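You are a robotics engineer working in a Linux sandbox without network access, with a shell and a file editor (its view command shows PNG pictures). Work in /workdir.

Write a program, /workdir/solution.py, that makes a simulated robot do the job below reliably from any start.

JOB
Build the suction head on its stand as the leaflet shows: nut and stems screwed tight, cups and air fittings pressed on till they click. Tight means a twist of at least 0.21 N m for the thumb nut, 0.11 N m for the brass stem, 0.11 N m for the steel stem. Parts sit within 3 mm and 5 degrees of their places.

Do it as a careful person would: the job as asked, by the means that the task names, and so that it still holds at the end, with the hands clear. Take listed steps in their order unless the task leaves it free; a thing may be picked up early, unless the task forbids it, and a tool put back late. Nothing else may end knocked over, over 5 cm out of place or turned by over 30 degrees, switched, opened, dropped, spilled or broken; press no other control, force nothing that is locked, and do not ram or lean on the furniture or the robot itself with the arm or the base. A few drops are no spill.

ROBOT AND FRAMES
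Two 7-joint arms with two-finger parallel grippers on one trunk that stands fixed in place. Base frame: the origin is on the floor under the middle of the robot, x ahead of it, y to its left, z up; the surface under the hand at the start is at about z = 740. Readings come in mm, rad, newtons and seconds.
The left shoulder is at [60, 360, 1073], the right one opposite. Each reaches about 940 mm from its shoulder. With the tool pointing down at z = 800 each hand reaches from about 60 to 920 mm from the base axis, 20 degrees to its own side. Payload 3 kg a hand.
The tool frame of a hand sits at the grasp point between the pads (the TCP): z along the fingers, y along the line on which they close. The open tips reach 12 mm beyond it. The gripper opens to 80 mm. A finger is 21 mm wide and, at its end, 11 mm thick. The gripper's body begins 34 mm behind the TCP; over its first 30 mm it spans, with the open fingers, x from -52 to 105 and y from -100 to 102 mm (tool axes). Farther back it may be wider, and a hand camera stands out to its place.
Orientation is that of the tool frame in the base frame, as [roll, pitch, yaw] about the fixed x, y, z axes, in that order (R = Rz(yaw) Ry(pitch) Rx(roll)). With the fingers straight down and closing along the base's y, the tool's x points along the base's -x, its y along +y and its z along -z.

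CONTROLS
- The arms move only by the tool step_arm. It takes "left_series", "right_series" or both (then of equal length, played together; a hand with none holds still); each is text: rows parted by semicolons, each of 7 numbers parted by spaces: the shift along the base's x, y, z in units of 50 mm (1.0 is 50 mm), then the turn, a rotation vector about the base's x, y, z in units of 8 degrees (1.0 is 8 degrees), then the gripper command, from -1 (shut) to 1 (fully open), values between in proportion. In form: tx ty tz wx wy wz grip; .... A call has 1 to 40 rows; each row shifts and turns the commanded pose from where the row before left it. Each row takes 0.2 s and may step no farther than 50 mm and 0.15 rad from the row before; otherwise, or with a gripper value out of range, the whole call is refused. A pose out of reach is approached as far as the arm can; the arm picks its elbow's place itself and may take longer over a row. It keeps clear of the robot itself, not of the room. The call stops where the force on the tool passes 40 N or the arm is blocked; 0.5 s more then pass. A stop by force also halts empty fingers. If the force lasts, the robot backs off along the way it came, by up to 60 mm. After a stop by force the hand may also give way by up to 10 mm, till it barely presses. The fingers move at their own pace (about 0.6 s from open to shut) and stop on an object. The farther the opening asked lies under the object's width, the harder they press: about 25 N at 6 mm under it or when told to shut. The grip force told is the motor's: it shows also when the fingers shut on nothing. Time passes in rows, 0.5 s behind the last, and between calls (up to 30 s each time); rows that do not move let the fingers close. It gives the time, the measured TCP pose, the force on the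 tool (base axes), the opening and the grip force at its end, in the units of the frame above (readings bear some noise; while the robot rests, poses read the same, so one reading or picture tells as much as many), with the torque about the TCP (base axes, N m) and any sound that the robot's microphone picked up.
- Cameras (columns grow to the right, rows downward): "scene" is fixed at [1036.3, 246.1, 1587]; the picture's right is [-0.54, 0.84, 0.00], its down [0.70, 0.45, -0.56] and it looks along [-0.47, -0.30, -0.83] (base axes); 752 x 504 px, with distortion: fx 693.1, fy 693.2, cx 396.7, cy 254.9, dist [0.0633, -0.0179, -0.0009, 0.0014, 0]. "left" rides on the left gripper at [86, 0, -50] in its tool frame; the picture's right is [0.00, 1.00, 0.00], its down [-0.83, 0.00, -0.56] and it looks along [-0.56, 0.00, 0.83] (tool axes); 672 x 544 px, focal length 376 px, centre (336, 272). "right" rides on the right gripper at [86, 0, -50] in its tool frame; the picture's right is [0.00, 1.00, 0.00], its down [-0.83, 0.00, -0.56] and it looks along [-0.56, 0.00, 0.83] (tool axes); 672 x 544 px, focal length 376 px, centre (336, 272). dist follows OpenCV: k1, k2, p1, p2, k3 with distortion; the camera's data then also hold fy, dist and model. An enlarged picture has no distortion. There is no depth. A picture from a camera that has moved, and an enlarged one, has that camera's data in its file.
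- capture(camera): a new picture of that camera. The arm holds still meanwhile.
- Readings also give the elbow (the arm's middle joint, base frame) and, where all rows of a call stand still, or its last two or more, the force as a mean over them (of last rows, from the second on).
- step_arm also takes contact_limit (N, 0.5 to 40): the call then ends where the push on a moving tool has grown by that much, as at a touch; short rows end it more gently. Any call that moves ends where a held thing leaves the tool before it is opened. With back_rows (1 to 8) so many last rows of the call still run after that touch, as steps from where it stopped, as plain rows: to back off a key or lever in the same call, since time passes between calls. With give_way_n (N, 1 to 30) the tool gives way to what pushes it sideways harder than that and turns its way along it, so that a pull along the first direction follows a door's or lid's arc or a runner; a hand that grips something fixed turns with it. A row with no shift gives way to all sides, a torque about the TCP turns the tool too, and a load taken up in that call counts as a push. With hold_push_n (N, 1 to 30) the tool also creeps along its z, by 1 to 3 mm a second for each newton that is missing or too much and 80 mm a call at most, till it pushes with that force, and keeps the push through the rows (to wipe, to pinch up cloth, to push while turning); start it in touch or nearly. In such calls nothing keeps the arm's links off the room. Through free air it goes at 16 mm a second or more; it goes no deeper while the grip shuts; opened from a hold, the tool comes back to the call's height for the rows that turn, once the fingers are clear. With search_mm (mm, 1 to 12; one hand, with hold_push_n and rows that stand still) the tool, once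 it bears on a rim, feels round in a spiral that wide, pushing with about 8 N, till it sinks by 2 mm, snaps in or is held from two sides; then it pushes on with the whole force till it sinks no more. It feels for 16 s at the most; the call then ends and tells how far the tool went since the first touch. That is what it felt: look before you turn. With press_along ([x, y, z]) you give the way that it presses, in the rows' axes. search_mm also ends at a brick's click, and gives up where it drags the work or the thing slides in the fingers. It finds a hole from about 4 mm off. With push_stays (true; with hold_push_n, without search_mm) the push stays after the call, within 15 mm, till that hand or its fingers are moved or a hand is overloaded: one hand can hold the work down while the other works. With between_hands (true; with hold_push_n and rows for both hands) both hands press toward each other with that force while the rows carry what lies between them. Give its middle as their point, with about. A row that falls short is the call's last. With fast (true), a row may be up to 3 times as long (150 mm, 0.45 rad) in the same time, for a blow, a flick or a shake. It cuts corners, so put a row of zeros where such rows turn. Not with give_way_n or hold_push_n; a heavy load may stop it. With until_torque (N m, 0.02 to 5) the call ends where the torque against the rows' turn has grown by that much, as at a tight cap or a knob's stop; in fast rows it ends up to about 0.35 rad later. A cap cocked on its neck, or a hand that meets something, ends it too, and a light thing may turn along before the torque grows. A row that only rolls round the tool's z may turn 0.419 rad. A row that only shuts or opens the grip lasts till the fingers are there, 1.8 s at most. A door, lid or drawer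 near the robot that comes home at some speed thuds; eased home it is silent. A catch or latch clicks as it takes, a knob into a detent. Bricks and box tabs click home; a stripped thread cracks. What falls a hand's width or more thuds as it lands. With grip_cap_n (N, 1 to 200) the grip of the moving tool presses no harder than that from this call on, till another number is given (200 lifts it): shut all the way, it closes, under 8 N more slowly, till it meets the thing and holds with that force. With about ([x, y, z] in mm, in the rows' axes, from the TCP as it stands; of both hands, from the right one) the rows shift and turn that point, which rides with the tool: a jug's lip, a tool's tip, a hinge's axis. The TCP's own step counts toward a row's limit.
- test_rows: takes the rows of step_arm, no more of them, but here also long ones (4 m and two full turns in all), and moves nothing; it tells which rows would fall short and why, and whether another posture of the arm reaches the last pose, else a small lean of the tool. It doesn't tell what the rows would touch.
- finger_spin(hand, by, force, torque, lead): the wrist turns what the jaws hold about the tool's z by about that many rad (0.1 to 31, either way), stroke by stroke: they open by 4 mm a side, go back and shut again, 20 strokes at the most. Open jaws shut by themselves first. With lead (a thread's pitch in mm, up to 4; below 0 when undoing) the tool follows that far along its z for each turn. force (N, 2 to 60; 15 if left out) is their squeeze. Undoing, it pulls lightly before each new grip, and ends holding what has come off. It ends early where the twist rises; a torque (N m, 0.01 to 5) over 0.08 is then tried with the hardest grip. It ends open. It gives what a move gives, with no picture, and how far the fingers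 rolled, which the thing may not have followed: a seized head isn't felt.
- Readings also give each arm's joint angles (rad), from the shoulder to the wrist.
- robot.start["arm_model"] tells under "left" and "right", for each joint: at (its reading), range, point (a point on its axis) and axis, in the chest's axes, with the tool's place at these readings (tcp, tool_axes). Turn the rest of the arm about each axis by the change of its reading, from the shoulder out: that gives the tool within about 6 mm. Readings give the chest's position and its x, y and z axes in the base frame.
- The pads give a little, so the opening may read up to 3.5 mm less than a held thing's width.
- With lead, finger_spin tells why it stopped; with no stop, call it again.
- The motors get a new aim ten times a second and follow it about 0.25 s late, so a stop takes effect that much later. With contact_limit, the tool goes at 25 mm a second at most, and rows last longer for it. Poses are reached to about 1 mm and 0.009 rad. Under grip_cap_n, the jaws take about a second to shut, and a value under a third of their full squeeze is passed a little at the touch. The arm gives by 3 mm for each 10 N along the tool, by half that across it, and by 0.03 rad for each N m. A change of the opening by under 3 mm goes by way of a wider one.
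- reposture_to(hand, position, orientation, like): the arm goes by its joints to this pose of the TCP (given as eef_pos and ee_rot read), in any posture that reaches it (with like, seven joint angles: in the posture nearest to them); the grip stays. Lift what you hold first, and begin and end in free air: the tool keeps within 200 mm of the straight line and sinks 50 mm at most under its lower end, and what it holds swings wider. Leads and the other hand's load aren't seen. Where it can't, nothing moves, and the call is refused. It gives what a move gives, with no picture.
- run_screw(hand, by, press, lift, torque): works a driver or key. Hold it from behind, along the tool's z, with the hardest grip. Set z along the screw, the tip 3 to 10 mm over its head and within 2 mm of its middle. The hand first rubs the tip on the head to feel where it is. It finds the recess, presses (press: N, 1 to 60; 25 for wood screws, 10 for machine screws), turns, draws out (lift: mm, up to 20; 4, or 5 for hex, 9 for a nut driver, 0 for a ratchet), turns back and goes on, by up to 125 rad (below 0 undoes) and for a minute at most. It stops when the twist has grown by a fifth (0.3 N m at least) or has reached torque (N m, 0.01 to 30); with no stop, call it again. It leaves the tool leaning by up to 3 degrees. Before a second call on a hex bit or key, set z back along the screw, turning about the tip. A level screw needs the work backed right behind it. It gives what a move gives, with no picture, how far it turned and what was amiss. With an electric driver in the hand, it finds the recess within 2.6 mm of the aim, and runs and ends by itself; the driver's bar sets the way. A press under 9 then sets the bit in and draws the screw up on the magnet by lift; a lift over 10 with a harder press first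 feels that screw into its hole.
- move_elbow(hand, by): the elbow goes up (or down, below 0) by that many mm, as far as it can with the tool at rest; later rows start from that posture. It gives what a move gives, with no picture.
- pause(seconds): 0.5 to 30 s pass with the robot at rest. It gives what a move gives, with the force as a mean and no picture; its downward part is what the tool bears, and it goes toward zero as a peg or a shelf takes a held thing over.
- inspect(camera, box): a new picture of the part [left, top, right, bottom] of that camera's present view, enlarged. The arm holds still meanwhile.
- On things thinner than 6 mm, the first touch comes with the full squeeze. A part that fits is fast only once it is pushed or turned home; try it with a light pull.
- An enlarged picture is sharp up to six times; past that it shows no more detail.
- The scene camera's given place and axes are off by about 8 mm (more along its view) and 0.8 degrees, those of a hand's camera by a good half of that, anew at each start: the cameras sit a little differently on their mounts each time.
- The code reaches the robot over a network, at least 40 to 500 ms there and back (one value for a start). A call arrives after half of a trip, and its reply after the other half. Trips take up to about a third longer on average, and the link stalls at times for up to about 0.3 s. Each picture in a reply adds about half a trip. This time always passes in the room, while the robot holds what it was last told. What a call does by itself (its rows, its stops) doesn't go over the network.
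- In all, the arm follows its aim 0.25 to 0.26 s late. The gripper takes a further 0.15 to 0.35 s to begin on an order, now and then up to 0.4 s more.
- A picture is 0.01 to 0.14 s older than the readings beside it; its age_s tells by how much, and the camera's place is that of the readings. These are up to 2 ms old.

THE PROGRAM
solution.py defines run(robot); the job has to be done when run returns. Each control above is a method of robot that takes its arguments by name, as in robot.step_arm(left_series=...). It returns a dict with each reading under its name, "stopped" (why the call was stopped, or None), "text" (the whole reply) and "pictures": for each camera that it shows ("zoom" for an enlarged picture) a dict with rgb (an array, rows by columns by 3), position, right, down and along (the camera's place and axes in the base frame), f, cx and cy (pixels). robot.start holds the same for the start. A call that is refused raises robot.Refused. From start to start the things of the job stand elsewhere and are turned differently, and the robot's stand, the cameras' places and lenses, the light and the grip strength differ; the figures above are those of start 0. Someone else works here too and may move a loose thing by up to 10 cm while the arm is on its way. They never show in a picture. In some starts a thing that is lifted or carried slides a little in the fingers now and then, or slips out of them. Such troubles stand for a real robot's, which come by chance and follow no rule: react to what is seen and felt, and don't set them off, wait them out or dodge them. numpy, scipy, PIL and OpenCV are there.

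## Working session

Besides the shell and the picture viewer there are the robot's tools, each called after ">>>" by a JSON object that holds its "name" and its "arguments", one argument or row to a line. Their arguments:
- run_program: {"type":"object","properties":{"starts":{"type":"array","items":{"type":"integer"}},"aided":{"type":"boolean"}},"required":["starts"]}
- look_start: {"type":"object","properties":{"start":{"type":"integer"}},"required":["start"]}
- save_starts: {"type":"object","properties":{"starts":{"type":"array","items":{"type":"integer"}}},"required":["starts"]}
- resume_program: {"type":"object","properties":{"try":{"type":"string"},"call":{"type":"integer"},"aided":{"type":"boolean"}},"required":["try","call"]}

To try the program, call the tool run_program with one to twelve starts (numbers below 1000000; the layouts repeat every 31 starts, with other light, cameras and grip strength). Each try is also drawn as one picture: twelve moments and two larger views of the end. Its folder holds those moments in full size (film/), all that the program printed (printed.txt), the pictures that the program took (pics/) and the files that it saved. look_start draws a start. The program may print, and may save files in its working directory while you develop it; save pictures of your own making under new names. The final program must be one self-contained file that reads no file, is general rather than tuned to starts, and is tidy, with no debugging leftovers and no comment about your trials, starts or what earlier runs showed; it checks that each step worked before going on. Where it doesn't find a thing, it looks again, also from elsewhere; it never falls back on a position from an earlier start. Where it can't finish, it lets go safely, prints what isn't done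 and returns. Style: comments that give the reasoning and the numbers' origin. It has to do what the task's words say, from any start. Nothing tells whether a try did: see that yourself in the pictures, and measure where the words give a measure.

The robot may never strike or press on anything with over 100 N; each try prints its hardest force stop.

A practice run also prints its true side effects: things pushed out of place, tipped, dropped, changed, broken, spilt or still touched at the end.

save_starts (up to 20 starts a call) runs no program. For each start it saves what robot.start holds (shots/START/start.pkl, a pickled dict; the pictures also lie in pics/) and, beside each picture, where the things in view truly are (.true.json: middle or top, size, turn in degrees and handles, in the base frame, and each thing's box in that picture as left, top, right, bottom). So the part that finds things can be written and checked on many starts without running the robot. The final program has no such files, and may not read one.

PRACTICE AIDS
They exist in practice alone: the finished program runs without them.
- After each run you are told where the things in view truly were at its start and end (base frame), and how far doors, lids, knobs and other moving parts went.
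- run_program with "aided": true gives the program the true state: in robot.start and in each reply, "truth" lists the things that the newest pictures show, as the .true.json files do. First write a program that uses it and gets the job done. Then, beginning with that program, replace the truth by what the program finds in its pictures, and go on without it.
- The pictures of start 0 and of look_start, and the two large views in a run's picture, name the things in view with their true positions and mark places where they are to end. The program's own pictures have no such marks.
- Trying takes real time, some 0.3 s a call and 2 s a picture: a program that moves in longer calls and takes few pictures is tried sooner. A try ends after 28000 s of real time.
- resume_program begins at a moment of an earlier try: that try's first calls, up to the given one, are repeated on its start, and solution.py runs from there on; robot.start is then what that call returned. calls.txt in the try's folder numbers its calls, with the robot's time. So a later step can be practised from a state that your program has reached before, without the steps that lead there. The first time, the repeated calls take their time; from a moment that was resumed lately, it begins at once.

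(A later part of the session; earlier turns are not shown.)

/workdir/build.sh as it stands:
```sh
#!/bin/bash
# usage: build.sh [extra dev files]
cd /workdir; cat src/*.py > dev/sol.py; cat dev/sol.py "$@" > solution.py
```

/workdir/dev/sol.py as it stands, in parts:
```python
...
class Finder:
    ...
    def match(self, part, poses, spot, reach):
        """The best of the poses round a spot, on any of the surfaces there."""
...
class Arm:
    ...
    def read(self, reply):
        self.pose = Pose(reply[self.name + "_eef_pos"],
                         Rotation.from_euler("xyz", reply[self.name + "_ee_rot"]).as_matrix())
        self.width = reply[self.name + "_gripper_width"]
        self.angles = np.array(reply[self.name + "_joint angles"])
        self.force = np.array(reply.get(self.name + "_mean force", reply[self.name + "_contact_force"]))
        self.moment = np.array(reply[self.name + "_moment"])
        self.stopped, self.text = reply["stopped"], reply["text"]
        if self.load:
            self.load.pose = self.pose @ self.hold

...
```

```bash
            plumb = part.pose.out(part.shape.middle * [1, 1, 0]) + UP * np.arange(5, -5, -0.1)[:, None]
            solid = np.min([plumb[:, 2] - self.table] + [thing.distance(plumb) for thing in self.near(part, 10)], axis=0) < 0.05
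            if solid.any() and not solid[0]:
                part.pose = part.pose.raised(plumb[solid.argmax(), 2] - part.pose.p[2])

    def survey(self, views, region):
        """Forgets the parts in the region that are no longer where they were, and looks for all that are missing:
        the plain ones first, so that they are ruled out for the rest."""
        for part in self.loose():
            if region[Chart.cells(part.middle)] \
                    and best_match(part.shape, [part.pose], square(3, 1.5), views, 2, self.near(part))[0] < 0.65 * part.sure:
                note("gone", part.name)
                part.forget()
        for part in (self.parts[k] for k in (2, 0, 1, 4, 5, 8, 7, 9, 10, 6, 3)):
            if part.pose is None:
                score, pose = Finder(views, self.things(), self.table, region).search(part)
                note("search", part.name, score, pose and pose.p, pose and pose.tilt)
                if score > 0.8 * part.sure:
                    part.pose = pose
                    self.stand_on_support(part)
        seen = Chart.layers(views, "mat", self.table).max(0)
        bare = ndimage.binary_closing((seen.filled(0) > 0.5) | footprint(self.things(), 8), iterations=3)
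        self.bare = np.where(region & ~np.ma.getmaskarray(seen), bare, self.bare)

    def look_round(self, spot):
        """Someone may move a thing by 100 mm (task sheet); one that fell seldom gets farther."""
        spot = np.array([*spot[:2], self.table + 15])
        self.survey(self.views_of(spot, 280, 320), self.workplace() & (np.linalg.norm((Chart.GRID - spot)[..., :2], axis=2) < 135))

    def look_all_over(self):
        arm, views = self.arms[0], []
        arm.order = 80.0
        for pose in self.lookouts():
            self.go(arm, pose)
            views.append(arm.panorama())
        self.survey(views, self.workplace())

    def seek(self, part):
        """Looks where it was last, then all over, then at one piece of the bench after the other from nearer by."""
        if part.last_place is not None:
            self.look_round(part.last_place)
        if part.pose is None:
            self.look_all_over()
        for spot in Chart.GRID[20::85, 20::85][ndimage.binary_dilation(self.workplace(), iterations=20)[20::85, 20::85]]:
            if part.pose is None:
                self.look_round(spot)
        if part.pose is None:
            raise Setback(f"the {part.name} is nowhere to be seen")

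    def examine(self, part):
        """How a part lies that doesn't stand has to be measured from close by and from several sides."""
        views = self.views_of(part.middle, 170 + part.shape.radius, 2.2 * part.shape.radius + 40)
        others, before = self.near(part), part.pose
        part.pose = best_match(part.shape, [part.pose], square(6, 1.5), views, 2, others)[1]
        share = fit(part, views, [3, 3, 3, 0.2, 0.2, 0.2], (3, 2, 1.5, 1, 0.7, 0.5, 0.4), others)
        score = likeness(part, NO_SHIFT, views, 1, others)[0]
        note("examined", part.name, part.pose.p - before.p, before.tilt, part.pose.tilt, share, score)
        part.examined = True
        if score < 0.7 * part.sure:
            part.forget()


E
cat > src/70_job.py <<'E'
# ---------------------------------------------------------------------------
# Taking, carrying and fitting the parts.
# ---------------------------------------------------------------------------

DOWN = [0, 0, -1]


class Hands:
    """The single moves of the job, each checked by sight and by feel."""

    def __init__(self, bench):
        self.bench = bench

    def sight(self, arm, part):
        """Finds a part again, close to where it is thought to be, from where the hand is. Tells how far off that was."""
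        views, others = [arm.view(part.middle, 2.2 * part.shape.radius + 20)], self.bench.near(part)
        if part.shape is ARM:
            views.append(arm.view(part.pose.p, 90))
        turning = 0.1 * bool(part.period or part.pose.tilt > 0.01)
        thing = Thing(part.shape, best_match(part.shape, [part.pose], square(6, 1.5), views, 2, others, True)[1])
        share = fit(thing, views, [3, 3, 0, 0, 0, turning], others=others)
        score = likeness(thing, NO_SHIFT, views, 1, others, True)[0]
        note("sight", part.name, thing.pose.p - part.pose.p, wrap(thing.pose.yaw - part.pose.yaw), share, score)
        if score < 0.6 * part.sure or share < 0.5:
            part.forget()
            raise Setback(f"the {part.name} isn't where it should be")
        off, part.pose = length(thing.middle - part.middle), thing.pose
        return off

    def check_hold(self, arm):
        """Measures how the part sits between the fingers; it may have slid down or swung round."""
        part = arm.load
        view = arm.view(part.pose.p if part.shape is ARM else part.middle, min(110, 2.2 * part.shape.radius + 20))
        pose, others, best = view.tool @ arm.hold, [], (0.0, None)
        shifts = np.array([arm.pose.R[:, 0] * aside + UP * up for aside in np.arange(-6, 6.1, 1.5) for up in (-1.5, 0, 1.5)])
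        for slides, swings in (([0], [0]), (np.arange(0, 40, 4), [0, 0.15, -0.15, 0.35, -0.35, 0.7, -0.7])):
            poses = [pose.turned(arm.pose.R[:, 1] * swung, arm.pose.p).raised(-slid) for slid in slides for swung in swings]
            thing = Thing(part.shape, best_match(part.shape, poses, shifts, [view], 2, others, True)[1])
            share = fit(thing, [view], [1.5, 0.3, 1.5, 0.005, 0.02 + 0.1 * (len(poses) > 1), 0.03 * bool(part.period)], axes=arm.pose.R)
            best = max(best, (share, thing.pose), key=lambda match: match[0])
            if share > 0.7:
                break
        share, pose = best
        hold = view.tool.inverse() @ pose
        note("hold", part.name, hold.out(part.shape.middle) - arm.taken.out(part.shape.middle), turn_of(hold.R @ arm.taken.R.T), share, likeness(Thing(part.shape, pose), NO_SHIFT, [view], 1, past_fingers=True)[0], arm.width)
        if share > 0.5:
            arm.hold = hold
        pads = arm.taken.into([0, 0, 6])
        if share < 0.5 or length(hold.out(pads) - [0, 0, 6]) > 3.5 or angle_between(hold.axis, arm.taken.axis) > 0.07:
            raise Setback(f"the {part.name} has slid in the fingers")

    def take(self, part, plan):
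        """False if the part turns out to stand a little elsewhere, so that the plan has to be made anew."""
        arm, bench = plan.arm, self.bench
        if not arm.camera.known:
            bench.calibrate(arm, [])
        arm.order = plan.opening
        bench.go(arm, plan.grip.tool(part.pose, plan.spin).raised(HOVER))
        if self.sight(arm, part) > 2.5:
            return False
        tool = plan.grip.tool(part.pose, plan.spin)
        # On a thin part every millimetre of pad counts, so the fingertips feel for what it lies on.
        arm.follow([tool.raised(HOVER - 5)] + line(tool.raised(HOVER - 5), tool.raised(5), 10), contact_limit=6)
        if not arm.stopped:
            arm.move(tool.raised(-1.8 * plan.grip.thin), 2, contact_limit=3)
        if arm.pose.p[2] > tool.p[2] + 2.5:
            part.forget()
            raise Setback(f"the hand met something beside the {part.name}")
        arm.grip(0)
        note("width", arm.width, plan.grip.width, arm.pose.p - tool.p)
        # The pads give by up to 3.5 mm (task sheet).
        if not -4 < arm.width - plan.grip.width < 2.5:
            part.forget()
            arm.grip(plan.opening)
            raise Setback(f"the fingers didn't close on the {part.name} as they should")
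        # Closing, the pads bring it to their middle and square to them.
        hold = arm.pose.inverse() @ part.pose
        for axis in (2, 0) if part.shape is ARM else (2,):
            hold.R = swing(hold.R[:, axis], hold.R[:, axis] * [1, 0, 1]) @ hold.R
        centre = plan.grip.tool(Pose(), plan.spin).p
        hold.p += arm.pose.into(part.pose.out(centre)) - hold.out(centre)
        hold.p[1] -= hold.out(centre)[1]
        arm.load, arm.hold, arm.taken, arm.plan = part, hold, hold, plan
        part.examined = False
        arm.move(arm.pose.raised(HOVER), 15)
        self.check_hold(arm)
        return True

    def leaving(self, arm, plan, goal):
        """The tool's pose that puts the part, as it is held now, at the goal."""
        return goal @ upright([0, 0, 0], plan.goal_spin - plan.spin) @ arm.hold.inverse()

    def let_go(self, arm, opening):
        arm.load = None
        arm.grip(opening)

    def rise(self, arm, by=HOVER):
        if not arm.move(arm.pose.raised(by), 12, contact_limit=15):
            raise Setback(f"the {arm.name} hand is caught")

    def put_down(self, part, plan):
        """Down till it touches the mat: that holds also if it hangs lower than was thought."""
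        arm = plan.arm
        self.bench.go(arm, self.leaving(arm, plan, plan.goal).raised(HOVER))
        tool = self.leaving(arm, plan, plan.goal)
        if arm.move(tool.raised(5), 8, contact_limit=4):
            arm.move(tool.raised(-4), 1.5, contact_limit=3)
        note("put down", part.name, arm.pose.p - tool.p, arm.force, bool(arm.stopped))
        self.let_go(arm, plan.release)
        part.pose = (plan.goal @ upright([0, 0, 0], plan.goal_spin - plan.spin)).shifted((arm.pose.p - tool.p) * [1, 1, 0])
        self.rise(arm)
        self.sight(arm, part)

    def line_up(self, part, plan):
        """Brings the part over its seat, measures both once more, and gives the tool's pose with the part seated."""
        arm, bench = plan.arm, self.bench
        bench.go(arm, self.leaving(arm, plan, bench.seat(part)).raised(max(HOVER, part.entry + 15)))
        self.check_hold(arm)
        guide = bench.stand if part.guide is None else bench.parts[part.guide]
        if part.shape is not ARM:
            mouth = bench.seat(part).p + UP * part.entry
            views = [arm.view(mouth, 85 if guide.shape in (STAND, FLANGE) else 60)] + [arm.view()] * (guide.shape is ARM)
            before = guide.pose
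            share = fit(guide, views, [1, 1, 0, 0, 0, 0.02 * (guide.shape in (FLANGE, ARM))], others=bench.near(guide) + [part])
            note("guide", guide.pose.p - before.p, wrap(guide.pose.yaw - before.yaw), share)
        return self.leaving(arm, plan, bench.seat(part))

    def lower(self, arm, part, tool):
        """Down till it touches. Gives the height that is left."""
        if arm.move(tool.raised(part.entry + 3), 12, contact_limit=6):
            arm.settle(tool, 0.4)
            note("settled", arm.pose.p - tool.p)
            arm.move(arm.pose.raised(tool.p[2] - 1 - arm.pose.p[2]), 3, contact_limit=5)
        note("lower", part.name, arm.pose.p - tool.p, arm.force, bool(arm.stopped))
        return arm.pose.p[2] - tool.p[2]

    def mount(self, part, plan):
        arm = plan.arm
        tool = self.line_up(part, plan)
        checkpoint(self, "over " + part.name)
        left = self.lower(arm, part, tool)
        if part.twist:
            for _ in range(4):
                arm.call("finger_spin", hand=arm.name, by=31, force=15, torque=1.4 * part.twist, lead=1.25)
                note("spin", arm.pose.p - tool.p, arm.text)
                if "twist" in arm.text or "tight" in arm.text:
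                    break
        elif part.clicks:
            arm.rest(10, hold_push_n=20, press_along=DOWN)
            note("press", arm.pose.p - tool.p, arm.force, arm.text)
        elif left > 1.5:
            arm.rest(5, hold_push_n=8, search_mm=3, press_along=DOWN)
            note("search", arm.pose.p - tool.p, arm.force, arm.stopped)
        self.let_go(arm, plan.release)
        part.pose = self.bench.seat(part) @ upright([0, 0, 0], plan.goal_spin - plan.spin)
        self.rise(arm)
        self.sight(arm, part)
        part.done = True


# ---------------------------------------------------------------------------
# The job: what to do next, and what to do when a step has failed.
# ---------------------------------------------------------------------------

class Job:
    SETBACKS = 8  # for each part
    STEPS = 30

    def __init__(self, robot):
        self.bench = Bench(robot)
        self.hands = Hands(self.bench)

    def in_the_way(self, part):
        """A loose part that has to go first: it lies on this one or at its seat, or could not be reached afterward."""
        bench = self.bench
        seated = Thing(part.shape, bench.seat(part))
        zone = footprint([seated], 6)
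        for other in bench.loose():
            if other is part:
                continue
            on_it = other.gap(part.cloud) < 2.5 and other.middle[2] > part.cloud[:, 2].min() + 4
            if on_it or zone[Chart.cells(other.cloud)].any():
                return other
            if seated.gap(other.cloud) < 130:
                now, then = (Planner(bench, other, bench.fixed() + more) for more in ([], [seated]))
                if not then.can_take(moving_grips(other), 1.5) and now.can_take(moving_grips(other), 1.5):
                    return other
        return None

    def hindrances(self, part, grips, goals):
        """The loose parts for which alone there is no plan, the nearest to the hand first."""
        plan = Planner(self.bench, part, self.bench.fixed()).plan(grips, goals)
        if plan is None:
            return []
        stances = [(Hand(plan.opening), plan.grip.tool(part.pose, plan.spin)), (Hand(plan.release), plan.grip.tool(plan.goal, plan.goal_spin))]
        gaps = [(min(hand.gap(tool.raised(height), other.cloud, 5) for hand, tool in stances for height in (0, 15, 28, HOVER)), other)
                for other in self.bench.loose() if other is not part]
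        return [other for gap, other in sorted(gaps, key=lambda pair: pair[0]) if gap < 2]

    def set_aside(self, part, waiting=()):
        """Stands a part up on a free place in easy reach. One that is upside down is laid on its side first."""
        bench = self.bench
        if part.pose.tilt > 0.01 and not part.examined:
            return bench.examine(part)
        grips, goals = moving_grips(part), bench.places(part, part.topples[0] if part.pose.tilt > 2.1 and len(part.topples) else 0.0)
        plan = Planner(bench, part).plan(grips, goals)
        note("aside", part.name, plan and (plan.arm.name, round(plan.cost, 2), round(plan.grip.pitch, 2), plan.grip.local.p, plan.goal.p))
        if plan is None:
            others = [other for other in self.hindrances(part, grips, goals) if other not in waiting]
            if not others:
                part.forget()
                raise Setback(f"there is no way to grip the {part.name}")
            self.set_aside(others[0], (*waiting, part))
        elif self.hands.take(part, plan):
            self.hands.put_down(part, plan)

    def advance(self, part):
        """One step toward having the part in its place."""
        bench = self.bench
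        if part.pose is None:
            cover = [other for other in bench.loose() if other.pose.tilt > 0.01]
            return self.set_aside(cover[0]) if cover and part.last_place is None else bench.seek(part)
        other = self.in_the_way(part)
        if other or part.pose.tilt > 0.01:
            return self.set_aside(other or part)
        # Between the cups the hand may have to let a fitting go early; it is pressed home afterward.
        goals = [(0.2 * short, bench.seat(part).raised(short)) for short in ((0, 3, 5) if part.shape is FITTING else (0,))]
        plan = Planner(bench, part).plan(mounting_grips(part), goals)
        note("plan", part.name, plan and (plan.arm.name, round(plan.cost, 2), plan.grip.pitch, plan.grip.along, plan.grip.local.p, plan.goal.p))
        if plan is None:
            self.set_aside((self.hindrances(part, mounting_grips(part), goals) + [part])[0])
        elif self.hands.take(part, plan):
            self.hands.mount(part, plan)

    def recover(self):
        """Gets the hand up and empty: a part that it still holds is set down on a free place."""
        arm = self.bench.working
        if arm.load:
            part, plan = arm.load, arm.plan
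            self.hands.rise(arm, max(0.0, HOVER - Space(self.bench, arm).lowest(arm.pose)))
            tilt = 0.0 if abs(plan.grip.pitch) < 1.2 else part.topples[0]
            leave = Planner(self.bench, part).leave(arm, plan.grip, plan.spin, self.bench.places(part, tilt))
            self.hands.put_down(part, Plan(arm, plan.grip, (0, plan.spin, plan.opening), *leave))
        self.hands.rise(arm, max(0.0, 85 - Space(self.bench, arm).lowest(arm.pose)))

    def build(self):
        bench = self.bench
        views = bench.first_look()
        bench.calibrate(bench.arms[0], views)
        bench.survey(views, bench.workplace())
        self.assemble()

    def assemble(self):
        for part in self.bench.parts:
            setbacks, troubled = 0, False
            for _ in range(self.STEPS):
                if part.done:
                    break
                try:
                    if troubled:
                        self.recover()
                    troubled = False
                    checkpoint(self, "step " + part.name)
                    self.advance(part)
                except Setback as setback:
                    note("SETBACK", setback)
                    setbacks, troubled = setbacks + 1, True
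                    if setbacks >= self.SETBACKS:
                        raise
            if not part.done:
                raise Setback(f"the {part.name} can't be got to its place")


def run(robot):
    job = Job(robot)
    try:
        job.build()
    except Setback as setback:
        print(f"Giving up: {setback}.")
    for arm in job.bench.arms:
        job.bench.go_home(arm)
    undone = [part.name for part in job.bench.parts if not part.done]
    print("Not done: " + ", ".join(undone) if undone else "The suction head is built.")
E
PYTHONDONTWRITEBYTECODE=1 python3 - <<'E'
import sys;sys.path.insert(0,'/workdir/dev')
from ed import sub
sub('37_finder.py','''class Finder:''','''def footprint(things, margin=0):
    """Chart of what the things cover, seen from above, with a margin round them."""
    chart = np.zeros(Chart.GRID.shape[:2], np.uint8)
    for thing in things:
        hull = cv2.convexHull(np.column_stack(Chart.cells(thing.cloud)[::-1]).astype(np.int32))
        cv2.fillConvexPoly(chart, hull, 1)
        cv2.polylines(chart, [hull], True, 1, 1 + round(2 * margin / Chart.CELL))
    return chart > 0


class Finder:''')
sub('37_finder.py','''        self.found = []
''','')
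sub('37_finder.py','''            self.found.append(self.match(part, *trial))
            best = max(best, self.found[-1], key=lambda match: match[0])''','''            best = max(best, self.match(part, *trial), key=lambda match: match[0])''')
sub('40_arm.py','''        self.load = None  # the part in the hand ...
        self.hold = None  # ... and its pose in the tool frame
''','''        # The part in the hand, the plan it was taken by, and its pose in the tool frame: then, and now.
        self.load = self.plan = self.taken = self.hold = None
''')
sub('10_geometry.py','''UP = np.array([0.0, 0.0, 1.0])
''','''UP = np.array([0.0, 0.0, 1.0])
note = checkpoint = lambda *words: None  # DEV
''')
E
cat > dev/harness.py <<'E'

import pickle,time,os,glob
np.set_printoptions(precision=2,suppress=True,linewidth=200)
LOG=open('log.txt','w',buffering=1)
def note(*w):
    LOG.write(f'[{Spy.calls} t={Spy.t:.0f} cpu={time.process_time():.0f}] '+' '.join(f'{x:.3f}' if isinstance(x,(float,np.floating)) else str(x) for x in w).replace('np.float64','').replace('array','')+'\n')
class Spy:
    calls=0;t=0;truth=None
    def __init__(s,r,start=None): s.r=r;s.start=start or r.start;s.Refused=r.Refused;s.all=open('texts.txt','w',buffering=1)
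    def __getattr__(s,n):
        def f(**k):
            r=getattr(s.r,n)(**k);Spy.calls+=1;Spy.t=r.get('time_s',Spy.t)
            if 'truth' in r: Spy.truth=r['truth']
            s.all.write(f'#{Spy.calls} {n} '+str({a:(b if len(str(b))<90 else str(b)[:60]+'...x%d'%(str(b).count(';')+1)) for a,b in k.items()})+'\n'+(r['text'] if 'pictures' not in r or not r['pictures'] else '')+'\n')
            for l in r['text'].split('\n'):
                if l.startswith(('sound','heard','hardest','microph')) or 'leant' in l or 'thud' in l or 'crack' in l: note('  >>',l) if l!=getattr(Spy,'last',0) else 0;Spy.last=l
            return r
        return f
def P2(p): return p and (p.p,p.R)
def P1(p): return p and Pose(*p)
def checkpoint(job,label):
    b=job.bench
    d=dict(start=b.arms[0].robot.start,calls=Spy.calls,table=b.table,fix=[P2(t.pose) for t in(b.stand,b.tray,b.leaflet)],mat=b.mat.astype('f2'),bare=np.packbits(b.bare),parts=[(P2(p.pose),p.done,p.examined,p.last_place) for p in b.parts],
      arms=[(P2(a.camera.error),a.camera.cast,a.camera.shift,a.order,a.load and b.parts.index(a.load),P2(a.hold),P2(a.taken),a.camera.known,a is b.working,P2(a.pose),a.angles,a.width,
      a.plan and ({k:(P2(v) if isinstance(v,Pose) else v) for k,v in vars(a.plan.grip).items()},a.plan.spin,a.plan.opening,a.plan.goal_spin,a.plan.release,P2(a.plan.goal))) for a in b.arms])
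    d['start']={k:({c:{x:(np.zeros(y.shape,'u1')[:,:,:0] if x=='rgb' else y) for x,y in q.items()} for c,q in v.items()} if k=='pictures' else v) for k,v in d['start'].items()}
    pickle.dump(d,open(f'state_{Spy.calls}.pkl','wb'));note('CHECKPOINT',label)
def restore(robot,path,offline=False):
    d=pickle.load(open(path,'rb'));Spy.calls=d['calls']
    job=Job(Spy(robot,d['start']));b=job.bench;b.table=d['table'];b.mat=d['mat'].astype('f4');b.bare=np.unpackbits(d['bare'])[:b.mat.size].reshape(b.mat.shape)>0
    b.stand,b.tray,b.leaflet=[Thing(s,P1(p)) for s,p in zip((STAND,TRAY,LEAFLET),d['fix'])]
    for p,(q,p.done,p.examined,p.last_place) in zip(b.parts,d['parts']): p.pose=P1(q)
    for a,(e,a.camera.cast,a.camera.shift,a.order,load,hold,taken,a.camera.known,w,pose,a.angles,a.width,pl) in zip(b.arms,d['arms']):
        a.camera.error=P1(e);a.load=None if load is None else b.parts[load];a.hold=P1(hold);a.taken=P1(taken);a.pose=P1(pose)
        if pl:
            g=Grip.__new__(Grip);g.__dict__.update(pl[0]);g.local=P1(g.local);a.plan=Plan(a,g,(0,pl[1],pl[2]),(0,pl[3],pl[4]),P1(pl[5]))
        if w: b.working=a
    if not offline:
        r=robot.start if 'left_eef_pos' in robot.start else b.arms[0].robot.pause(seconds=.5)
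        for a in b.arms: a.read(r)
    return job
real_run=run
def run(robot):
    import traceback
    try: real_run(Spy(robot))
    except Exception: note('CRASH',traceback.format_exc());print('CRASH',traceback.format_exc()[-300:])
E
cat > dev/off.py <<'E'
from util import *
import os,sol
os.chdir('/tmp');exec(open('/workdir/dev/harness.py').read(),vars(sol));os.chdir('/workdir')
sol.note=lambda *w:print(*[f'{x:.3f}' if isinstance(x,(float,np.floating)) else x for x in w]);sol.checkpoint=lambda *a:None
np.set_printoptions(precision=2,suppress=True,linewidth=200)
class Rb:
    Refused=Exception
def offline(path):
    r=Rb();r.start=pickle.load(open(path,'rb'))['start'];os.chdir('/tmp');j=sol.restore(r,'/workdir/'+path,True);os.chdir('/workdir');return j
E
cat > dev/plan2.py <<'E'
# dry run of the decisions on true layouts
from off import *
from t6 import truth_of,setup
def job_for(run):
    s=int(run.split('start')[1]);r=Rb();r.start=pickle.load(open(f'shots/{s%31}/start.pkl','rb'))
    j=Job(r);b=j.bench;V,known,b.table=setup(run);b.stand,b.tray,b.leaflet=known;b.mat=mat_outline(V,b.table);b.arms[0].camera.known=True
    f='dev/cache_parts_'+os.path.basename(run)+'.pkl'
    if os.path.exists(f):
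        for p,q in zip(b.parts,pickle.load(open(f,'rb'))): p.pose=q
    n=sol.note;sol.note=lambda *w:0;b.survey(V,b.workplace());sol.note=n;pickle.dump([p.pose for p in b.parts],open(f,'wb'))
    return j
def dry(j):
    b=j.bench;H=j.hands
    def take(part,plan): b.working=plan.arm;plan.arm.camera.known=True;return True
    def put(part,plan): part.pose=plan.goal@upright([0,0,0],plan.goal_spin-plan.spin)
    def mount(part,plan): part.pose=b.seat(part);part.done=True
    def ex(part): part.examined=True
    def seek(part): print('SEEK',part.name);part.pose=b.seat(part);part.done=True
    H.take,H.put_down,H.mount,H.rise,b.examine,b.seek=take,put,mount,lambda *a:0,ex,seek
    t=time.time();j.assemble();print(f'{time.time()-t:.1f}s')
if __name__=='__main__':
  for run in sys.argv[1:]:
    print(run);dry(job_for(run))
E
./build.sh; time dev/par.sh dev/plan2.py runs/009_start0 runs/010_start12 runs/010_start6 runs/010_start29 2>&1 | sed 's/np.float64//g; s/array//g'
```

```text
runs/009_start0
plan tool flange ('left', (0.23), 0, 0, ([ 0.,  0., 38.]), ([635.41,  50.07, 769.31]))
plan spacer ('left', (0.26), 0, 0, ([ 0. ,  0. , 15.5]), ([635.41,  50.07, 787.31]))
plan tool arm None
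aside steel stem ('left', (1.85), 0.3, ([ 0.,  0., 32.]), ([ 504.  , -188.  ,  739.31]))
plan tool arm ('left', (1.36), 0.15, 67, ([ 6.  ,  0.  , 14.73]), ([635.41,  50.07, 801.31]))
plan washer None
aside black cup ('left', (0.73), 0.15, ([ 0. ,  0. , 25.1]), ([360.  ,  20.01, 739.31]))
plan washer ('left', (0.8), 0.3, 0, ([ 0.  ,  0.  , 15.87]), ([635.41,  50.07, 811.31]))
plan thumb nut ('left', (0.03), 0, 0, ([ 0. ,  0. , 19.5]), ([635.41,  50.07, 819.31]))
plan brass stem ('left', (0.0), 0, 0, ([ 0. ,  0. , 31.5]), ([545.41,  49.73, 803.61]))
plan steel stem ('left', (0.0), 0, 0, ([ 0. ,  0. , 31.5]), ([469.42,  49.45, 803.61]))
plan black cup ('left', (0.0), 0, 0, ([ 0.,  0., 25.]), ([545.41,  49.73, 856.31]))
aside orange cup ('left', (3.22), (-0.45), ([-6. ,  0. , 23.4]), ([360.  , 100.  , 739.31]))
plan orange cup ('left', (0.0), 0, 0, ([ 0.,  0., 25.]), ([469.42,  49.45, 856.31]))
plan inner air fitting ('left', (0.45), 0.15, 0, ([ 0. ,  0. , 29.1]), ([583.41,  49.87, 803.31]))
plan outer air fitting ('left', (2.64), 0, 0, ([-3. ,  0. , 35.5]), ([507.41,  49.59, 806.31]))
17.6s
runs/010_start6
plan tool flange ('left', (0.69), -0.15, 0, ([ 0. ,  0. , 38.1]), ([635.47,  49.49, 770.29]))
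plan spacer ('left', (0.08), 0, 0, ([ 0. ,  0. , 15.5]), ([635.47,  49.49, 788.29]))
plan tool arm ('right', (4.21), 0, 46, ([ 6. ,  0. , 13.3]), ([635.47,  49.49, 802.29]))
plan washer ('left', (0.77), 0, 0, ([-3. ,  0. , 13.3]), ([635.47,  49.49, 812.29]))
plan thumb nut None
aside thumb nut ('left', (2.87), 0.6, ([ 0.,  0., 22.]), ([584.  , -76.  , 740.29]))
plan thumb nut ('left', (0.03), 0, 0, ([ 0. ,  0. , 19.5]), ([635.47,  49.49, 820.29]))
plan brass stem ('right', (0.66), 0, 0, ([ 0. ,  0. , 31.5]), ([545.47,  49.44, 804.59]))
aside steel stem None
SETBACK there is no way to grip the steel stem
SEEK steel stem
plan black cup ('right', (0.0), 0, 0, ([ 0.,  0., 25.]), ([545.47,  49.44, 857.29]))
plan orange cup ('right', (0.1), 0, 0, ([ 0.,  0., 25.]), ([469.47,  49.4 , 857.29]))
plan inner air fitting ('right', (0.47), 0.15, 0, ([ 0. ,  0. , 29.1]), ([583.47,  49.46, 804.29]))
plan outer air fitting ('right', (2.84), -0.15, 0, ([ 3.,  0., 36.]), ([507.47,  49.42, 804.29]))
40.2s
runs/010_start12
plan tool flange ('left', (0.07), 0, 0, ([ 0.,  0., 38.]), ([660.85,  96.49, 770.64]))
plan spacer ('left', (0.29), 0, 0, ([ 0. ,  0. , 15.5]), ([660.85,  96.49, 788.64]))
aside black cup ('right', (2.18), 0, ([ 0.,  0., 25.]), ([ 472.  , -107.99,  740.64]))
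aside orange cup ('right', (2.1), 0.45, ([ 0. ,  0. , 26.3]), ([680.  , -44.  , 740.64]))
plan tool arm None
aside steel stem ('right', (0.56), 0, ([ 0. ,  0. , 31.5]), ([ 728.  , -188.  ,  740.64]))
plan tool arm ('right', (2.34), -0.3, 77, ([-6.  ,  0.  , 15.87]), ([660.85,  96.49, 802.64]))
plan washer ('left', (0.4), 0, 0, ([ 0. ,  0. , 13.3]), ([660.85,  96.49, 812.64]))
plan thumb nut ('left', (0.0), 0, 0, ([ 0. ,  0. , 19.5]), ([660.85,  96.49, 820.64]))
aside brass stem None
SETBACK there is no way to grip the brass stem
SEEK brass stem
plan steel stem ('right', (0.4), 0, 0, ([ 0. ,  0. , 31.5]), ([543.15, -20.56, 804.94]))
plan black cup ('right', (0.0), 0, 0, ([ 0.,  0., 25.]), ([597.04,  33.03, 857.64]))
plan orange cup ('right', (0.01), 0, 0, ([ 0.,  0., 25.]), ([543.15, -20.56, 857.64]))
plan inner air fitting ('right', (0.39), 0.15, 0, ([ 0. ,  0. , 29.1]), ([623.98,  59.83, 804.64]))
plan outer air fitting ('right', (2.54), 0, 0, ([-3. ,  0. , 35.5]), ([570.09,   6.24, 807.64]))
20.8s
runs/010_start29
plan tool flange ('right', (2.11), 0.3, 0, ([ 0. ,  0. , 38.5]), ([633.8 ,  49.73, 770.92]))
plan spacer None
aside spacer ('left', (3.43), 0.6, ([ 0.,  0., 18.]), ([ 712.  , -140.  ,  740.92]))
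plan spacer ('right', (0.61), 0, 0, ([ 0. ,  0. , 15.5]), ([633.8 ,  49.73, 788.92]))
aside brass stem ('right', (0.35), 0, ([ 0. ,  0. , 31.5]), ([552.  , -60.  , 740.92]))
aside black cup None
SETBACK there is no way to grip the black cup
aside orange cup None
SETBACK there is no way to grip the orange cup
plan tool arm ('right', (2.48), 0.45, 77, ([ 0.  ,  0.  , 16.67]), ([633.8 ,  49.73, 802.92]))
plan washer ('right', (0.0), 0, 0, ([ 0. ,  0. , 13.3]), ([633.8 ,  49.73, 812.92]))
plan thumb nut None
aside thumb nut ('right', (0.99), 0.15, ([ 0. ,  0. , 19.6]), ([616.  , -76.  , 740.92]))
plan thumb nut ('right', (0.01), 0, 0, ([ 0. ,  0. , 19.5]), ([633.8 ,  49.73, 820.92]))
plan brass stem ('right', (0.0), 0, 0, ([ 0. ,  0. , 31.5]), ([543.8 ,  50.15, 805.22]))
plan steel stem ('right', (0.0), 0, 0, ([ 0. ,  0. , 31.5]), ([467.8 ,  50.51, 805.22]))
SEEK black cup
SEEK orange cup
plan inner air fitting ('right', (0.47), 0.15, 0, ([ 0. ,  0. , 29.1]), ([581.8 ,  49.98, 804.92]))
plan outer air fitting ('right', (2.66), 0, 0, ([-3. ,  0. , 35.5]), ([505.8 ,  50.33, 807.92]))
33.6s
real	1m32.383s
user	2m47.875s
sys	0m1.670s
```

```bash
cd /workdir && ./build.sh dev/harness.py && cat > dev/lg.sh <<'E'
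#!/bin/bash
# lg.sh run [pattern]
grep '^\[' /workdir/runs/$1/log.txt | grep -v CHECKP | grep -E "${2:-.}" | sed -E 's/ cpu=[0-9]+//; s/ +/ /g' | cut -c1-${W:-170}
E
chmod +x dev/lg.sh
```

```text
(no output)
```

>>> {"name": "run_program", "arguments": {
  "starts": [25,3],
  "aided": true
}}

```text
start 25: the program ran to its end; ended at 341 s after 162 calls; force stops 0; side effects: none; picture: runs/013_start25/film.png
truly, at the start (base frame, mm): tool flange middle [633.0, 48.0, 772.0], turned 41.0 degrees; spacer middle [789.0, 340.0, 747.0], turned -66.0 degrees; tool arm middle [721.0, 1.0, 745.0], turned -125.0 degrees; thick washer middle [688.0, 120.0, 744.0], turned 51.0 degrees; brass stem middle [720.0, 186.0, 770.0], turned -13.0 degrees; suction cup middle [498.0, -120.0, 769.0], turned -163.0 degrees; steel stem middle [493.0, -30.0, 770.0], turned 80.0 degrees; suction cup middle [751.0, 14.0, 763.0], turned -176.0 degrees; air fitting middle [535.0, 124.0, 764.0], turned -175.0 degrees; air fitting middle [477.0, 131.0, 754.0], turned -54.0 degrees; thumb nut middle [795.0, 190.0, 749.0], turned -129.0 degrees; leaflet middle [842.0, -169.0, 873.0], turned -142.0 degrees
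truly, at the end (base frame, mm): tool flange middle [590.0, 167.0, 802.0], turned 45.0 degrees; spacer middle [590.0, 167.0, 795.0], turned 45.0 degrees; tool arm middle [742.0, 274.0, 745.0], turned 180.0 degrees; thick washer middle [688.0, 120.0, 744.0], turned 51.0 degrees; brass stem middle [720.0, 186.0, 770.0], turned -13.0 degrees; suction cup middle [498.0, -120.0, 769.0], turned -163.0 degrees; steel stem middle [493.0, -30.0, 770.0], turned 80.0 degrees; suction cup middle [664.0, 58.0, 753.0], turned -175.0 degrees; air fitting middle [535.0, 124.0, 764.0], turned -175.0 degrees; air fitting middle [477.0, 131.0, 754.0], turned -54.0 degrees; thumb nut middle [795.0, 190.0, 749.0], turned -129.0 degrees
Giving up: the hand met something beside the tool arm.
Not done: tool arm, washer, thumb nut, brass stem, steel stem, black cup, orange cup, inner air fitting, outer air fitting

start 3: the program ran to its end; ended at 250 s after 141 calls; force stops 0; side effects: none; picture: runs/013_start3/film.png
truly, at the start (base frame, mm): tool flange middle [708.0, -50.0, 772.0], turned 19.0 degrees; spacer middle [722.0, 125.0, 747.0], turned 153.0 degrees; tool arm middle [766.0, -134.0, 745.0], turned 179.0 degrees; thick washer middle [779.0, 41.0, 744.0], turned 3.0 degrees; brass stem middle [345.0, -106.0, 770.0], turned -17.0 degrees; suction cup middle [464.0, -172.0, 753.0], turned 169.0 degrees; steel stem middle [445.0, 110.0, 770.0], turned 107.0 degrees; suction cup middle [615.0, -138.0, 753.0], turned -72.0 degrees; air fitting middle [617.0, -26.0, 754.0], turned 94.0 degrees; air fitting middle [379.0, -191.0, 754.0], turned -18.0 degrees; thumb nut middle [854.0, -40.0, 749.0], turned -154.0 degrees; leaflet middle [566.0, -320.0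, 873.0], turned 178.0 degrees
truly, at the end (base frame, mm): tool flange middle [685.0, 50.0, 802.0], turned 0.0 degrees; spacer middle [684.0, 50.0, 795.0], turned 180.0 degrees; tool arm middle [608.0, 51.0, 807.0], turned 180.0 degrees; thick washer middle [779.0, 41.0, 744.0], turned 3.0 degrees; brass stem middle [345.0, -106.0, 770.0], turned -17.0 degrees; suction cup middle [464.0, -172.0, 753.0], turned 169.0 degrees; steel stem middle [445.0, 110.0, 770.0], turned 107.0 degrees; suction cup middle [615.0, -138.0, 753.0], turned -72.0 degrees; air fitting middle [617.0, -26.0, 754.0], turned 94.0 degrees; air fitting middle [379.0, -191.0, 754.0], turned -18.0 degrees; thumb nut middle [854.0, -40.0, 749.0], turned -154.0 degrees; leaflet middle [566.0, -320.0, 873.0], turned 178.0 degrees
Giving up: there is no free way for the left hand.
Not done: washer, thumb nut, brass stem, steel stem, black cup, orange cup, inner air fitting, outer air fitting
```

```bash
cd /workdir && dev/lg.sh 013_start25 | grep -v "search .* 0.000$" | head -70; echo; dev/lg.sh 013_start3 | grep -v "search .* 0.000$" | head -60
```

```text
[28 t=42] calibrated left 0.790 [590.54 166.43 739.77] -2.356 [ 0.88 -0.02 -0.9 ] [0.81 3.1 2.89]
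[28 t=42] plan tool flange ('left', (0.05), 0, 0, ([ 0., 0., 38.]), ([590.54, 166.43, 769.77]))
[30 t=58] sight tool flange [-0.04 -0.47 -0. ] 0.004 0.853 0.546
[33 t=65] width 7.000 7.800 [-0.27 0.28 0.28]
[35 t=66] hold tool flange [-0.93 -0.1 1.63] [ 0. -0.01 0. ] 0.865 0.574 6.900
[37 t=70] hold tool flange [-0.59 -0.04 1.1 ] [-0. -0.01 -0. ] 0.846 0.558 6.900
[39 t=70] guide [-0.13 -0.02 -0. ] 0.000 0.804
[41 t=75] settled [ 0.08 -0.24 12.04]
[42 t=77] lower tool flange [ 0.48 -0.64 -0.96] [ 0. -0.4 -1.2] False
[45 t=81] sight tool flange [ 0.17 0.04 -0. ] -0.004 0.849 0.464
[45 t=81] plan spacer ('left', (0.23), 0, 0, ([ 0. , 0. , 15.5]), ([590.58, 166.45, 787.77]))
[47 t=87] sight spacer [ 0.27 0.11 -0. ] 0.004 0.714 0.539
[50 t=93] width 50.800 51.800 [ 0.52 -0.19 -0.35]
[52 t=95] hold spacer [-0.8 -0.08 0.56] [-0. -0. -0.] 0.802 0.589 50.800
[53 t=98] >> heard: thud
[53 t=98] SETBACK the spacer has slipped out of the fingers
[60 t=109] plan spacer ('left', (0.23), 0, 0, ([ 0. , 0. , 15.5]), ([590.58, 166.45, 787.77]))
[62 t=118] sight spacer [-0.58 -0.15 -0. ] 0.031 0.618 0.580
[65 t=125] width 50.700 51.800 [ 0.47 -0.52 -0.19]
[67 t=127] hold spacer [ 0.36 -0.04 0.22] [-0. 0. 0.02] 0.680 0.584 50.700
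[69 t=133] hold spacer [-0.48 -0.01 0.69] [-0. -0. 0.03] 0.844 0.594 50.700
[71 t=133] guide [ 0. 0.16 -0. ] -0.001 0.829
[73 t=137] settled [-0.06 -0.19 49.92]
[74 t=142] lower spacer [-0.06 -0.39 -0.88] [ 0.2 0.9 -0.6] False
[77 t=146] sight spacer [-0.6 0.45 -0. ] 0.007 0.742 0.549
[77 t=146] aside orange cup ('left', (0.29), 0, ([ 0., 0., 25.]), ([664. , 52. , 739.77]))
[79 t=150] sight orange cup [-0.63 0.41 -0. ] 0.000 1.000 0.650
[82 t=156] width 21.800 23.800 [-0.72 0.41 0.14]
[84 t=157] hold orange cup [-5.95 -0.01 3.06] [-0. -0.08 -0. ] 0.741 0.532 21.800
[84 t=157] SETBACK the orange cup has slid in the fingers
[88 t=167] put down orange cup [ 0.84 0.05 -3.4 ] [ 0. -0.9 -0.3] True
[91 t=172] sight orange cup [-0.56 6.63 0. ] -0.000 0.981 0.650
[92 t=174] aside outer air fitting ('left', (0.4), 0, ([ 0., 0., 29.]), ([616. , 20. , 739.77]))
[94 t=177] sight outer air fitting [-0.25 -0.16 0. ] 0.000 0.896 0.575
[96 t=182] SETBACK the hand met something beside the outer air fitting
[97 t=185] plan tool arm ('left', (0.12), 0, 67, ([ 0. , 0. , 13.3]), ([590.58, 166.61, 801.77]))
[100 t=188] sight tool arm [-0.37 0.16 0. ] 0.002 0.785 0.634
[103 t=196] width 45.000 45.181 [ 0.52 0.17 -0.99]
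[105 t=198] hold tool arm [ 2.07 -0.05 -0.76] [-0. -0.02 0. ] 0.489 0.267 45.000
[105 t=198] SETBACK the tool arm has slid in the fingers
[108 t=207] put down tool arm [-1.89 -2.4 13.52] [ 0.3 -0.6 -0.6] True
[112 t=211] sight tool arm [-0.25 -0.08 0. ] -0.004 0.776 0.635
[113 t=214] plan tool arm ('left', (0.65), 0, 67, ([ 3. , 0. , 13.3]), ([590.58, 166.61, 801.77]))
[116 t=221] sight tool arm [-0.61 -0.15 -0. ] -0.002 0.881 0.451
[117 t=225] SETBACK the hand met something beside the tool arm
[124 t=239] search outer air fitting 0.000 None None
[124 t=239] plan tool arm ('left', (0.65), 0, 67, ([ 3. , 0. , 13.3]), ([590.58, 166.61, 801.77]))
[127 t=248] sight tool arm [-0.83 -0.35 -0. ] -0.002 0.826 0.518
[128 t=252] SETBACK the hand met something beside the tool arm
[135 t=267] search outer air fitting 0.000 None None
[135 t=267] plan tool arm ('left', (0.65), 0, 67, ([ 3. , 0. , 13.3]), ([590.58, 166.61, 801.77]))
[138 t=277] sight tool arm [-0.56 0.07 -0. ] -0.001 0.798 0.615
[139 t=281] SETBACK the hand met something beside the tool arm
[146 t=295] search outer air fitting 0.000 None None
[146 t=295] plan tool arm ('left', (0.65), 0, 67, ([ 3. , 0. , 13.3]), ([590.58, 166.61, 801.77]))
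[149 t=305] sight tool arm [-1.19 -0.21 -0. ] -0.002 0.795 0.519
[150 t=309] SETBACK the hand met something beside the tool arm
[157 t=324] search outer air fitting 0.000 None None
[157 t=324] plan tool arm ('left', (0.65), 0, 67, ([ 3. , 0. , 13.3]), ([590.58, 166.61, 801.77]))
[160 t=333] sight tool arm [-0.76 -0.15 -0. ] -0.002 0.836 0.542
[161 t=337] SETBACK the hand met something beside the tool arm

[28 t=34] calibrated left 0.762 [684.45 49.82 739.94] -3.140 [ 0.37 0.37 -0.73] [-0.27 5.46 -4.63]
[28 t=34] plan tool flange ('left', (0.1), 0, 0, ([ 0., 0., 38.]), ([684.45, 49.82, 769.94]))
[30 t=55] sight tool flange [-7.39 -5. -0. ] 0.039 0.087 0.024
[30 t=55] SETBACK the tool flange isn't where it should be
[37 t=67] plan tool flange ('left', (0.1), 0, 0, ([ 0., 0., 38.]), ([684.45, 49.82, 769.94]))
[39 t=75] sight tool flange [0.19 0.54 0. ] -0.002 0.846 0.543
[42 t=80] width 6.900 7.800 [0.32 0.22 0.04]
[43 t=81] SETBACK the tool flange has slipped out of the fingers
[44 t=82] SETBACK the left hand is caught
[51 t=93] plan tool flange ('left', (0.1), 0, 0, ([ 0., 0., 38.]), ([684.45, 49.82, 769.94]))
[53 t=100] sight tool flange [0.16 0.15 0. ] 0.001 0.850 0.538
[56 t=105] width 7.100 7.800 [0.21 0.29 0.76]
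[58 t=107] hold tool flange [ 0.35 -0.06 -0.63] [-0. -0.01 0. ] 0.849 0.557 7.100
[60 t=109] hold tool flange [-0.01 -0.08 -0.09] [-0. -0.01 0. ] 0.814 0.548 7.100
[62 t=109] guide [0.15 0.46 0. ] 0.000 0.845
[66 t=115] settled [-0.4 0.13 11.48]
[67 t=117] lower tool flange [-0.1 -0.97 0.28] [-0.8 0.3 1.9] False
[70 t=121] sight tool flange [-0.29 -0.75 0. ] 0.000 0.840 0.420
[70 t=121] plan spacer ('left', (0.06), 0, 0, ([ 0. , 0. , 15.5]), ([684.31, 49.53, 787.94]))
[72 t=124] sight spacer [ 0.48 0.22 -0. ] 0.000 0.908 0.572
[75 t=129] width 50.600 51.800 [ 0.12 -0.38 0.27]
[77 t=130] hold spacer [-1.02 -0.11 0.29] [-0. -0.01 0. ] 0.806 0.576 50.700
[79 t=134] hold spacer [-0.97 -0.13 0.31] [-0. -0.01 0. ] 0.834 0.581 50.700
[81 t=134] guide [0.06 0.31 0. ] -0.006 0.929
[83 t=136] settled [ 0.2 -0.23 48.17]
[84 t=140] lower spacer [ 0. -0.23 0.67] [ 0. -0.5 -0.4] False
[87 t=144] sight spacer [-0.3 0.23 0. ] -0.003 0.959 0.558
[87 t=144] plan tool arm ('right', (1.39), 0, 67, ([ 0. , 0. , 13.3]), ([684.36, 49.84, 801.94]))
[100 t=167] calibrated right 0.799 [684.99 50.09 740.2 ] -3.140 [ 0.04 0.08 -0.06] [-3.5 -2.9 -8.97]
[103 t=172] sight tool arm [-1.11 0.56 -0. ] -0.000 0.767 0.441
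[106 t=178] width 43.800 45.181 [-0.28 0.11 -0.95]
[108 t=180] hold tool arm [-2.29 -0.33 1.36] [-0. -0.01 -0. ] 0.957 0.266 43.800
[110 t=183] hold tool arm [-1.94 -0.41 1.13] [-0. -0.01 -0. ] 0.963 0.285 43.800
[112 t=186] settled [-0.21 -0.19 35.08]
[113 t=189] lower tool arm [ 0.79 -0.39 -1.42] [ 0.2 0.2 -1.7] False
[117 t=193] sight tool arm [-1.74 -0.18 -0. ] -0.001 0.666 0.341
[117 t=193] plan washer ('left', (0.41), 0, 0, ([ 0. , 0. , 13.3]), ([684.36, 49.84, 812.2 ]))
[120 t=202] sight washer [ 0.64 -0.04 0. ] 0.000 0.971 0.473
[122 t=206] SETBACK the hand met something beside the washer
[128 t=219] elbow [ 0.28 0.93 0.22 0.96 -0.3 1.36 -0.92] True None
[128 t=219] SETBACK there is no free way for the left hand
[130 t=223] elbow [ 0.28 0.93 0.22 0.96 -0.3 1.36 -0.92] True None
[130 t=223] SETBACK there is no free way for the left hand
[132 t=227] elbow [ 0.28 0.93 0.22 0.96 -0.3 1.36 -0.92] True None
[132 t=227] SETBACK there is no free way for the left hand
[134 t=231] elbow [ 0.28 0.93 0.22 0.96 -0.3 1.36 -0.92] True None
[134 t=231] SETBACK there is no free way for the left hand
[136 t=236] elbow [ 0.28 0.93 0.22 0.96 -0.3 1.36 -0.92] True None
[136 t=236] SETBACK there is no free way for the left hand
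[138 t=240] elbow [ 0.28 0.93 0.22 0.96 -0.3 1.36 -0.92] True None
[138 t=240] SETBACK there is no free way for the left hand
[140 t=244] elbow [ 0.28 0.93 0.22 0.96 -0.3 1.36 -0.92] True None
[140 t=244] SETBACK there is no free way for the left hand
```

```bash
cd /workdir && cat > dev/tx.sh <<'E'
#!/bin/bash
# tx.sh run from to [side]
python3 - "$@" <<'P'
import sys,re
run,a,b=sys.argv[1],int(sys.argv[2]),int(sys.argv[3])
for blk in ('\n'+open(f'/workdir/runs/{run}/texts.txt').read()).split('\n#')[1:]:
    L=blk.strip().split('\n');n=int(L[0].split()[0])
    if a<=n<=b:
        side='right' if 'right' in L[0] else 'left';o='left' if side=='right' else 'right'
        print('#'+re.sub(r"'\w+_series': '([^']*)'",lambda m:'rows '+(m.group(1).split('...')[-1] if '...' in m.group(1) else m.group(1).replace('0.00000','0')),L[0]),' | '.join(l.replace(side+'_','').replace('; the commanded pose','~').split('~')[0] for l in L[1:] if not l.startswith((o+'_','chest',o+' joints',side+' joints')) and not any(k in l for k in('elbow:','joint angles','_moment:' if len(sys.argv)<5 else 'zz'))))
P
E
chmod +x dev/tx.sh; dev/tx.sh 013_start25 95 96;dev/tx.sh 013_start25 107 108; dev/tx.sh 013_start25 117 117; dev/tx.sh 013_start25 128 128; dev/tx.sh 013_start3 121 122;  dev/tx.sh 013_start3 42 44; dev/tx.sh 013_start25 53 53; grep -E "search|gone" runs/013_start3/log.txt | tail -3;grep -E "search|gone" runs/013_start25/log.txt | sed -n 11,14p
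cat > dev/pics.py <<'E'
import sys,cv2,glob,numpy as np,re
def picture_of(run,call):
    t=[l for l in open(f'/workdir/runs/{run}/texts.txt') if re.match(r'#\d+ (inspect|capture)',l)]
    k=[int(l.split()[0][1:]) for l in t].index(call)
    fs=[f for f in sorted(glob.glob(f'/workdir/runs/{run}/pics/*.png'),key=lambda f:int(f.split('/')[-1].split('_')[0])) if int(f.split('/')[-1].split('_')[0])>0]
    return fs[k]
if __name__=='__main__':
    ims=[];run=None
    for a in sys.argv[1:]:
        if 'start' in a: run=a;continue
        im=cv2.resize(cv2.imread(picture_of(run,int(a))),(440,356),interpolation=cv2.INTER_AREA);im=(255*(im/255)**.7).astype('u1');cv2.putText(im,a,(4,16),0,.6,(0,255,255),2);ims.append(im)
    n=min(3,len(ims));ims+=[ims[0]*0]*(-len(ims)%n)
    cv2.imwrite('/workdir/v/a.png',np.vstack([np.hstack(ims[i:i+n]) for i in range(0,len(ims),n)]))
E
ls runs/013_start25/pics | head -4; python3 dev/pics.py 013_start25 79 84 94 105 115 013_start3 120
```

```text
#95 step_arm {rows x5, 'contact_limit': 6} time_s: 180.3 | eef_pos: [535.0, 123.1, 785.4] | ee_rot: [-3.14, 0.002, 1.567] | contact_force: [-0.9, -1.3, -0.3] | gripper_width: 28.1 | finger_force: 0.0
#96 step_arm {rows x4, 'contact_limit': 3} time_s: 181.7 | eef_pos: [535.0, 123.1, 785.0] | ee_rot: [3.142, -0.002, 1.567] | contact_force: [0.1, 0.2, 0.2] | gripper_width: 28.1 | finger_force: 0.1 | stopped in row 2 (left hand): the force on the tool changed by as much as was asked
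#107 step_arm {rows x11} time_s: 204.3 | eef_pos: [756.5, 276.6, 802.9] | ee_rot: [-3.138, 0.002, 0.007] | contact_force: [0.0, 0.6, -2.2] | gripper_width: 45.0 | finger_force: 38.3
#108 step_arm {rows x6, 'contact_limit': 4} time_s: 207.1 | eef_pos: [752.0, 273.6, 765.6] | ee_rot: [3.136, -0.003, -0.002] | contact_force: [0.3, -0.6, -0.6] | gripper_width: 45.0 | finger_force: 38.1 | stopped in row 6 (left hand): the force on the tool changed by as much as was asked
#117 step_arm {rows x5, 'contact_limit': 6} time_s: 224.9 | eef_pos: [754.3, 273.1, 765.3] | ee_rot: [3.138, 0.0, 3.134] | contact_force: [-0.6, 0.9, -0.4] | gripper_width: 58.9 | finger_force: 0.1 | stopped in row 5 (left hand): the force on the tool changed by as much as was asked
#128 step_arm {rows x5, 'contact_limit': 6} time_s: 252.3 | eef_pos: [753.9, 273.5, 764.9] | ee_rot: [-3.135, -0.007, 3.136] | contact_force: [0.5, 0.1, 0.1] | gripper_width: 58.7 | finger_force: 0.1 | stopped in row 5 (left hand): the force on the tool changed by as much as was asked
#121 step_arm {rows x5, 'contact_limit': 6} time_s: 204.7 | eef_pos: [780.0, 40.3, 759.9] | ee_rot: [3.142, 0.002, 2.358] | contact_force: [0.5, -0.5, -0.2] | gripper_width: 45.6 | finger_force: 0.0
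#122 step_arm {rows x5, 'contact_limit': 3} time_s: 206.2 | eef_pos: [779.4, 40.2, 756.6] | ee_rot: [-3.136, -0.005, 2.361] | contact_force: [0.3, -0.4, 0.3] | gripper_width: 45.6 | finger_force: 0.1 | stopped in row 5 (left hand): the force on the tool changed by as much as was asked
#42 step_arm {rows 0 0 0 0 0 0 -1.00000} time_s: 79.7 | eef_pos: [646.4, -69.8, 778.0] | ee_rot: [3.142, -0.003, 1.386] | contact_force: [-0.2, -0.7, 0.5] | mean force: [0.01, -0.42, 0.14] | gripper_width: 6.9 | finger_force: 33.7
#43 step_arm {rows x4} time_s: 81.1 | eef_pos: [645.5, -69.4, 827.7] | ee_rot: [3.14, -0.003, 1.388] | contact_force: [0.4, 0.3, 0.2] | gripper_width: 0.2 | finger_force: 25.9
#44 step_arm {rows 0 0 0.18595 -0 0 -0 -1.00000, 'contact_limit': 15} time_s: 81.9 | eef_pos: [645.6, -69.4, 827.8] | ee_rot: [3.142, -0.003, 1.388] | contact_force: [-0.1, -0.8, -0.2] | gripper_width: 0.2 | finger_force: 26.0 | stopped in row 1 (left hand): the held thing left the tool
#53 step_arm {rows x20} time_s: 98.1 | eef_pos: [745.3, 301.6, 885.5] | ee_rot: [3.136, 0.0, 0.861] | contact_force: [-0.6, -1.1, 0.1] | gripper_width: 0.1 | finger_force: 23.9 | heard: thud | stopped in row 8 (left hand): the held thing left the tool
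[28 t=34 cpu=23] search washer 0.631 [778.45  41.06 738.77] 0.000
[37 t=67 cpu=28] search tool flange 0.619 [645.89 -70.56 739.86] 0.000
[51 t=93 cpu=31] search tool flange 0.626 [644.82 -71.04 739.44] 0.000
[28 t=42 cpu=17] search washer 0.569 [688.26 120.3  739.43] 0.000
[60 t=109 cpu=23] search spacer 0.551 [818.11 355.16 739.09] 0.000
[124 t=239 cpu=35] search tool arm 0.632 [818.26 273.21 739.37] 0.000
[124 t=239 cpu=37] search outer air fitting 0.000 None None
000_left.json
000_left.png
000_right.json
000_right.png
```

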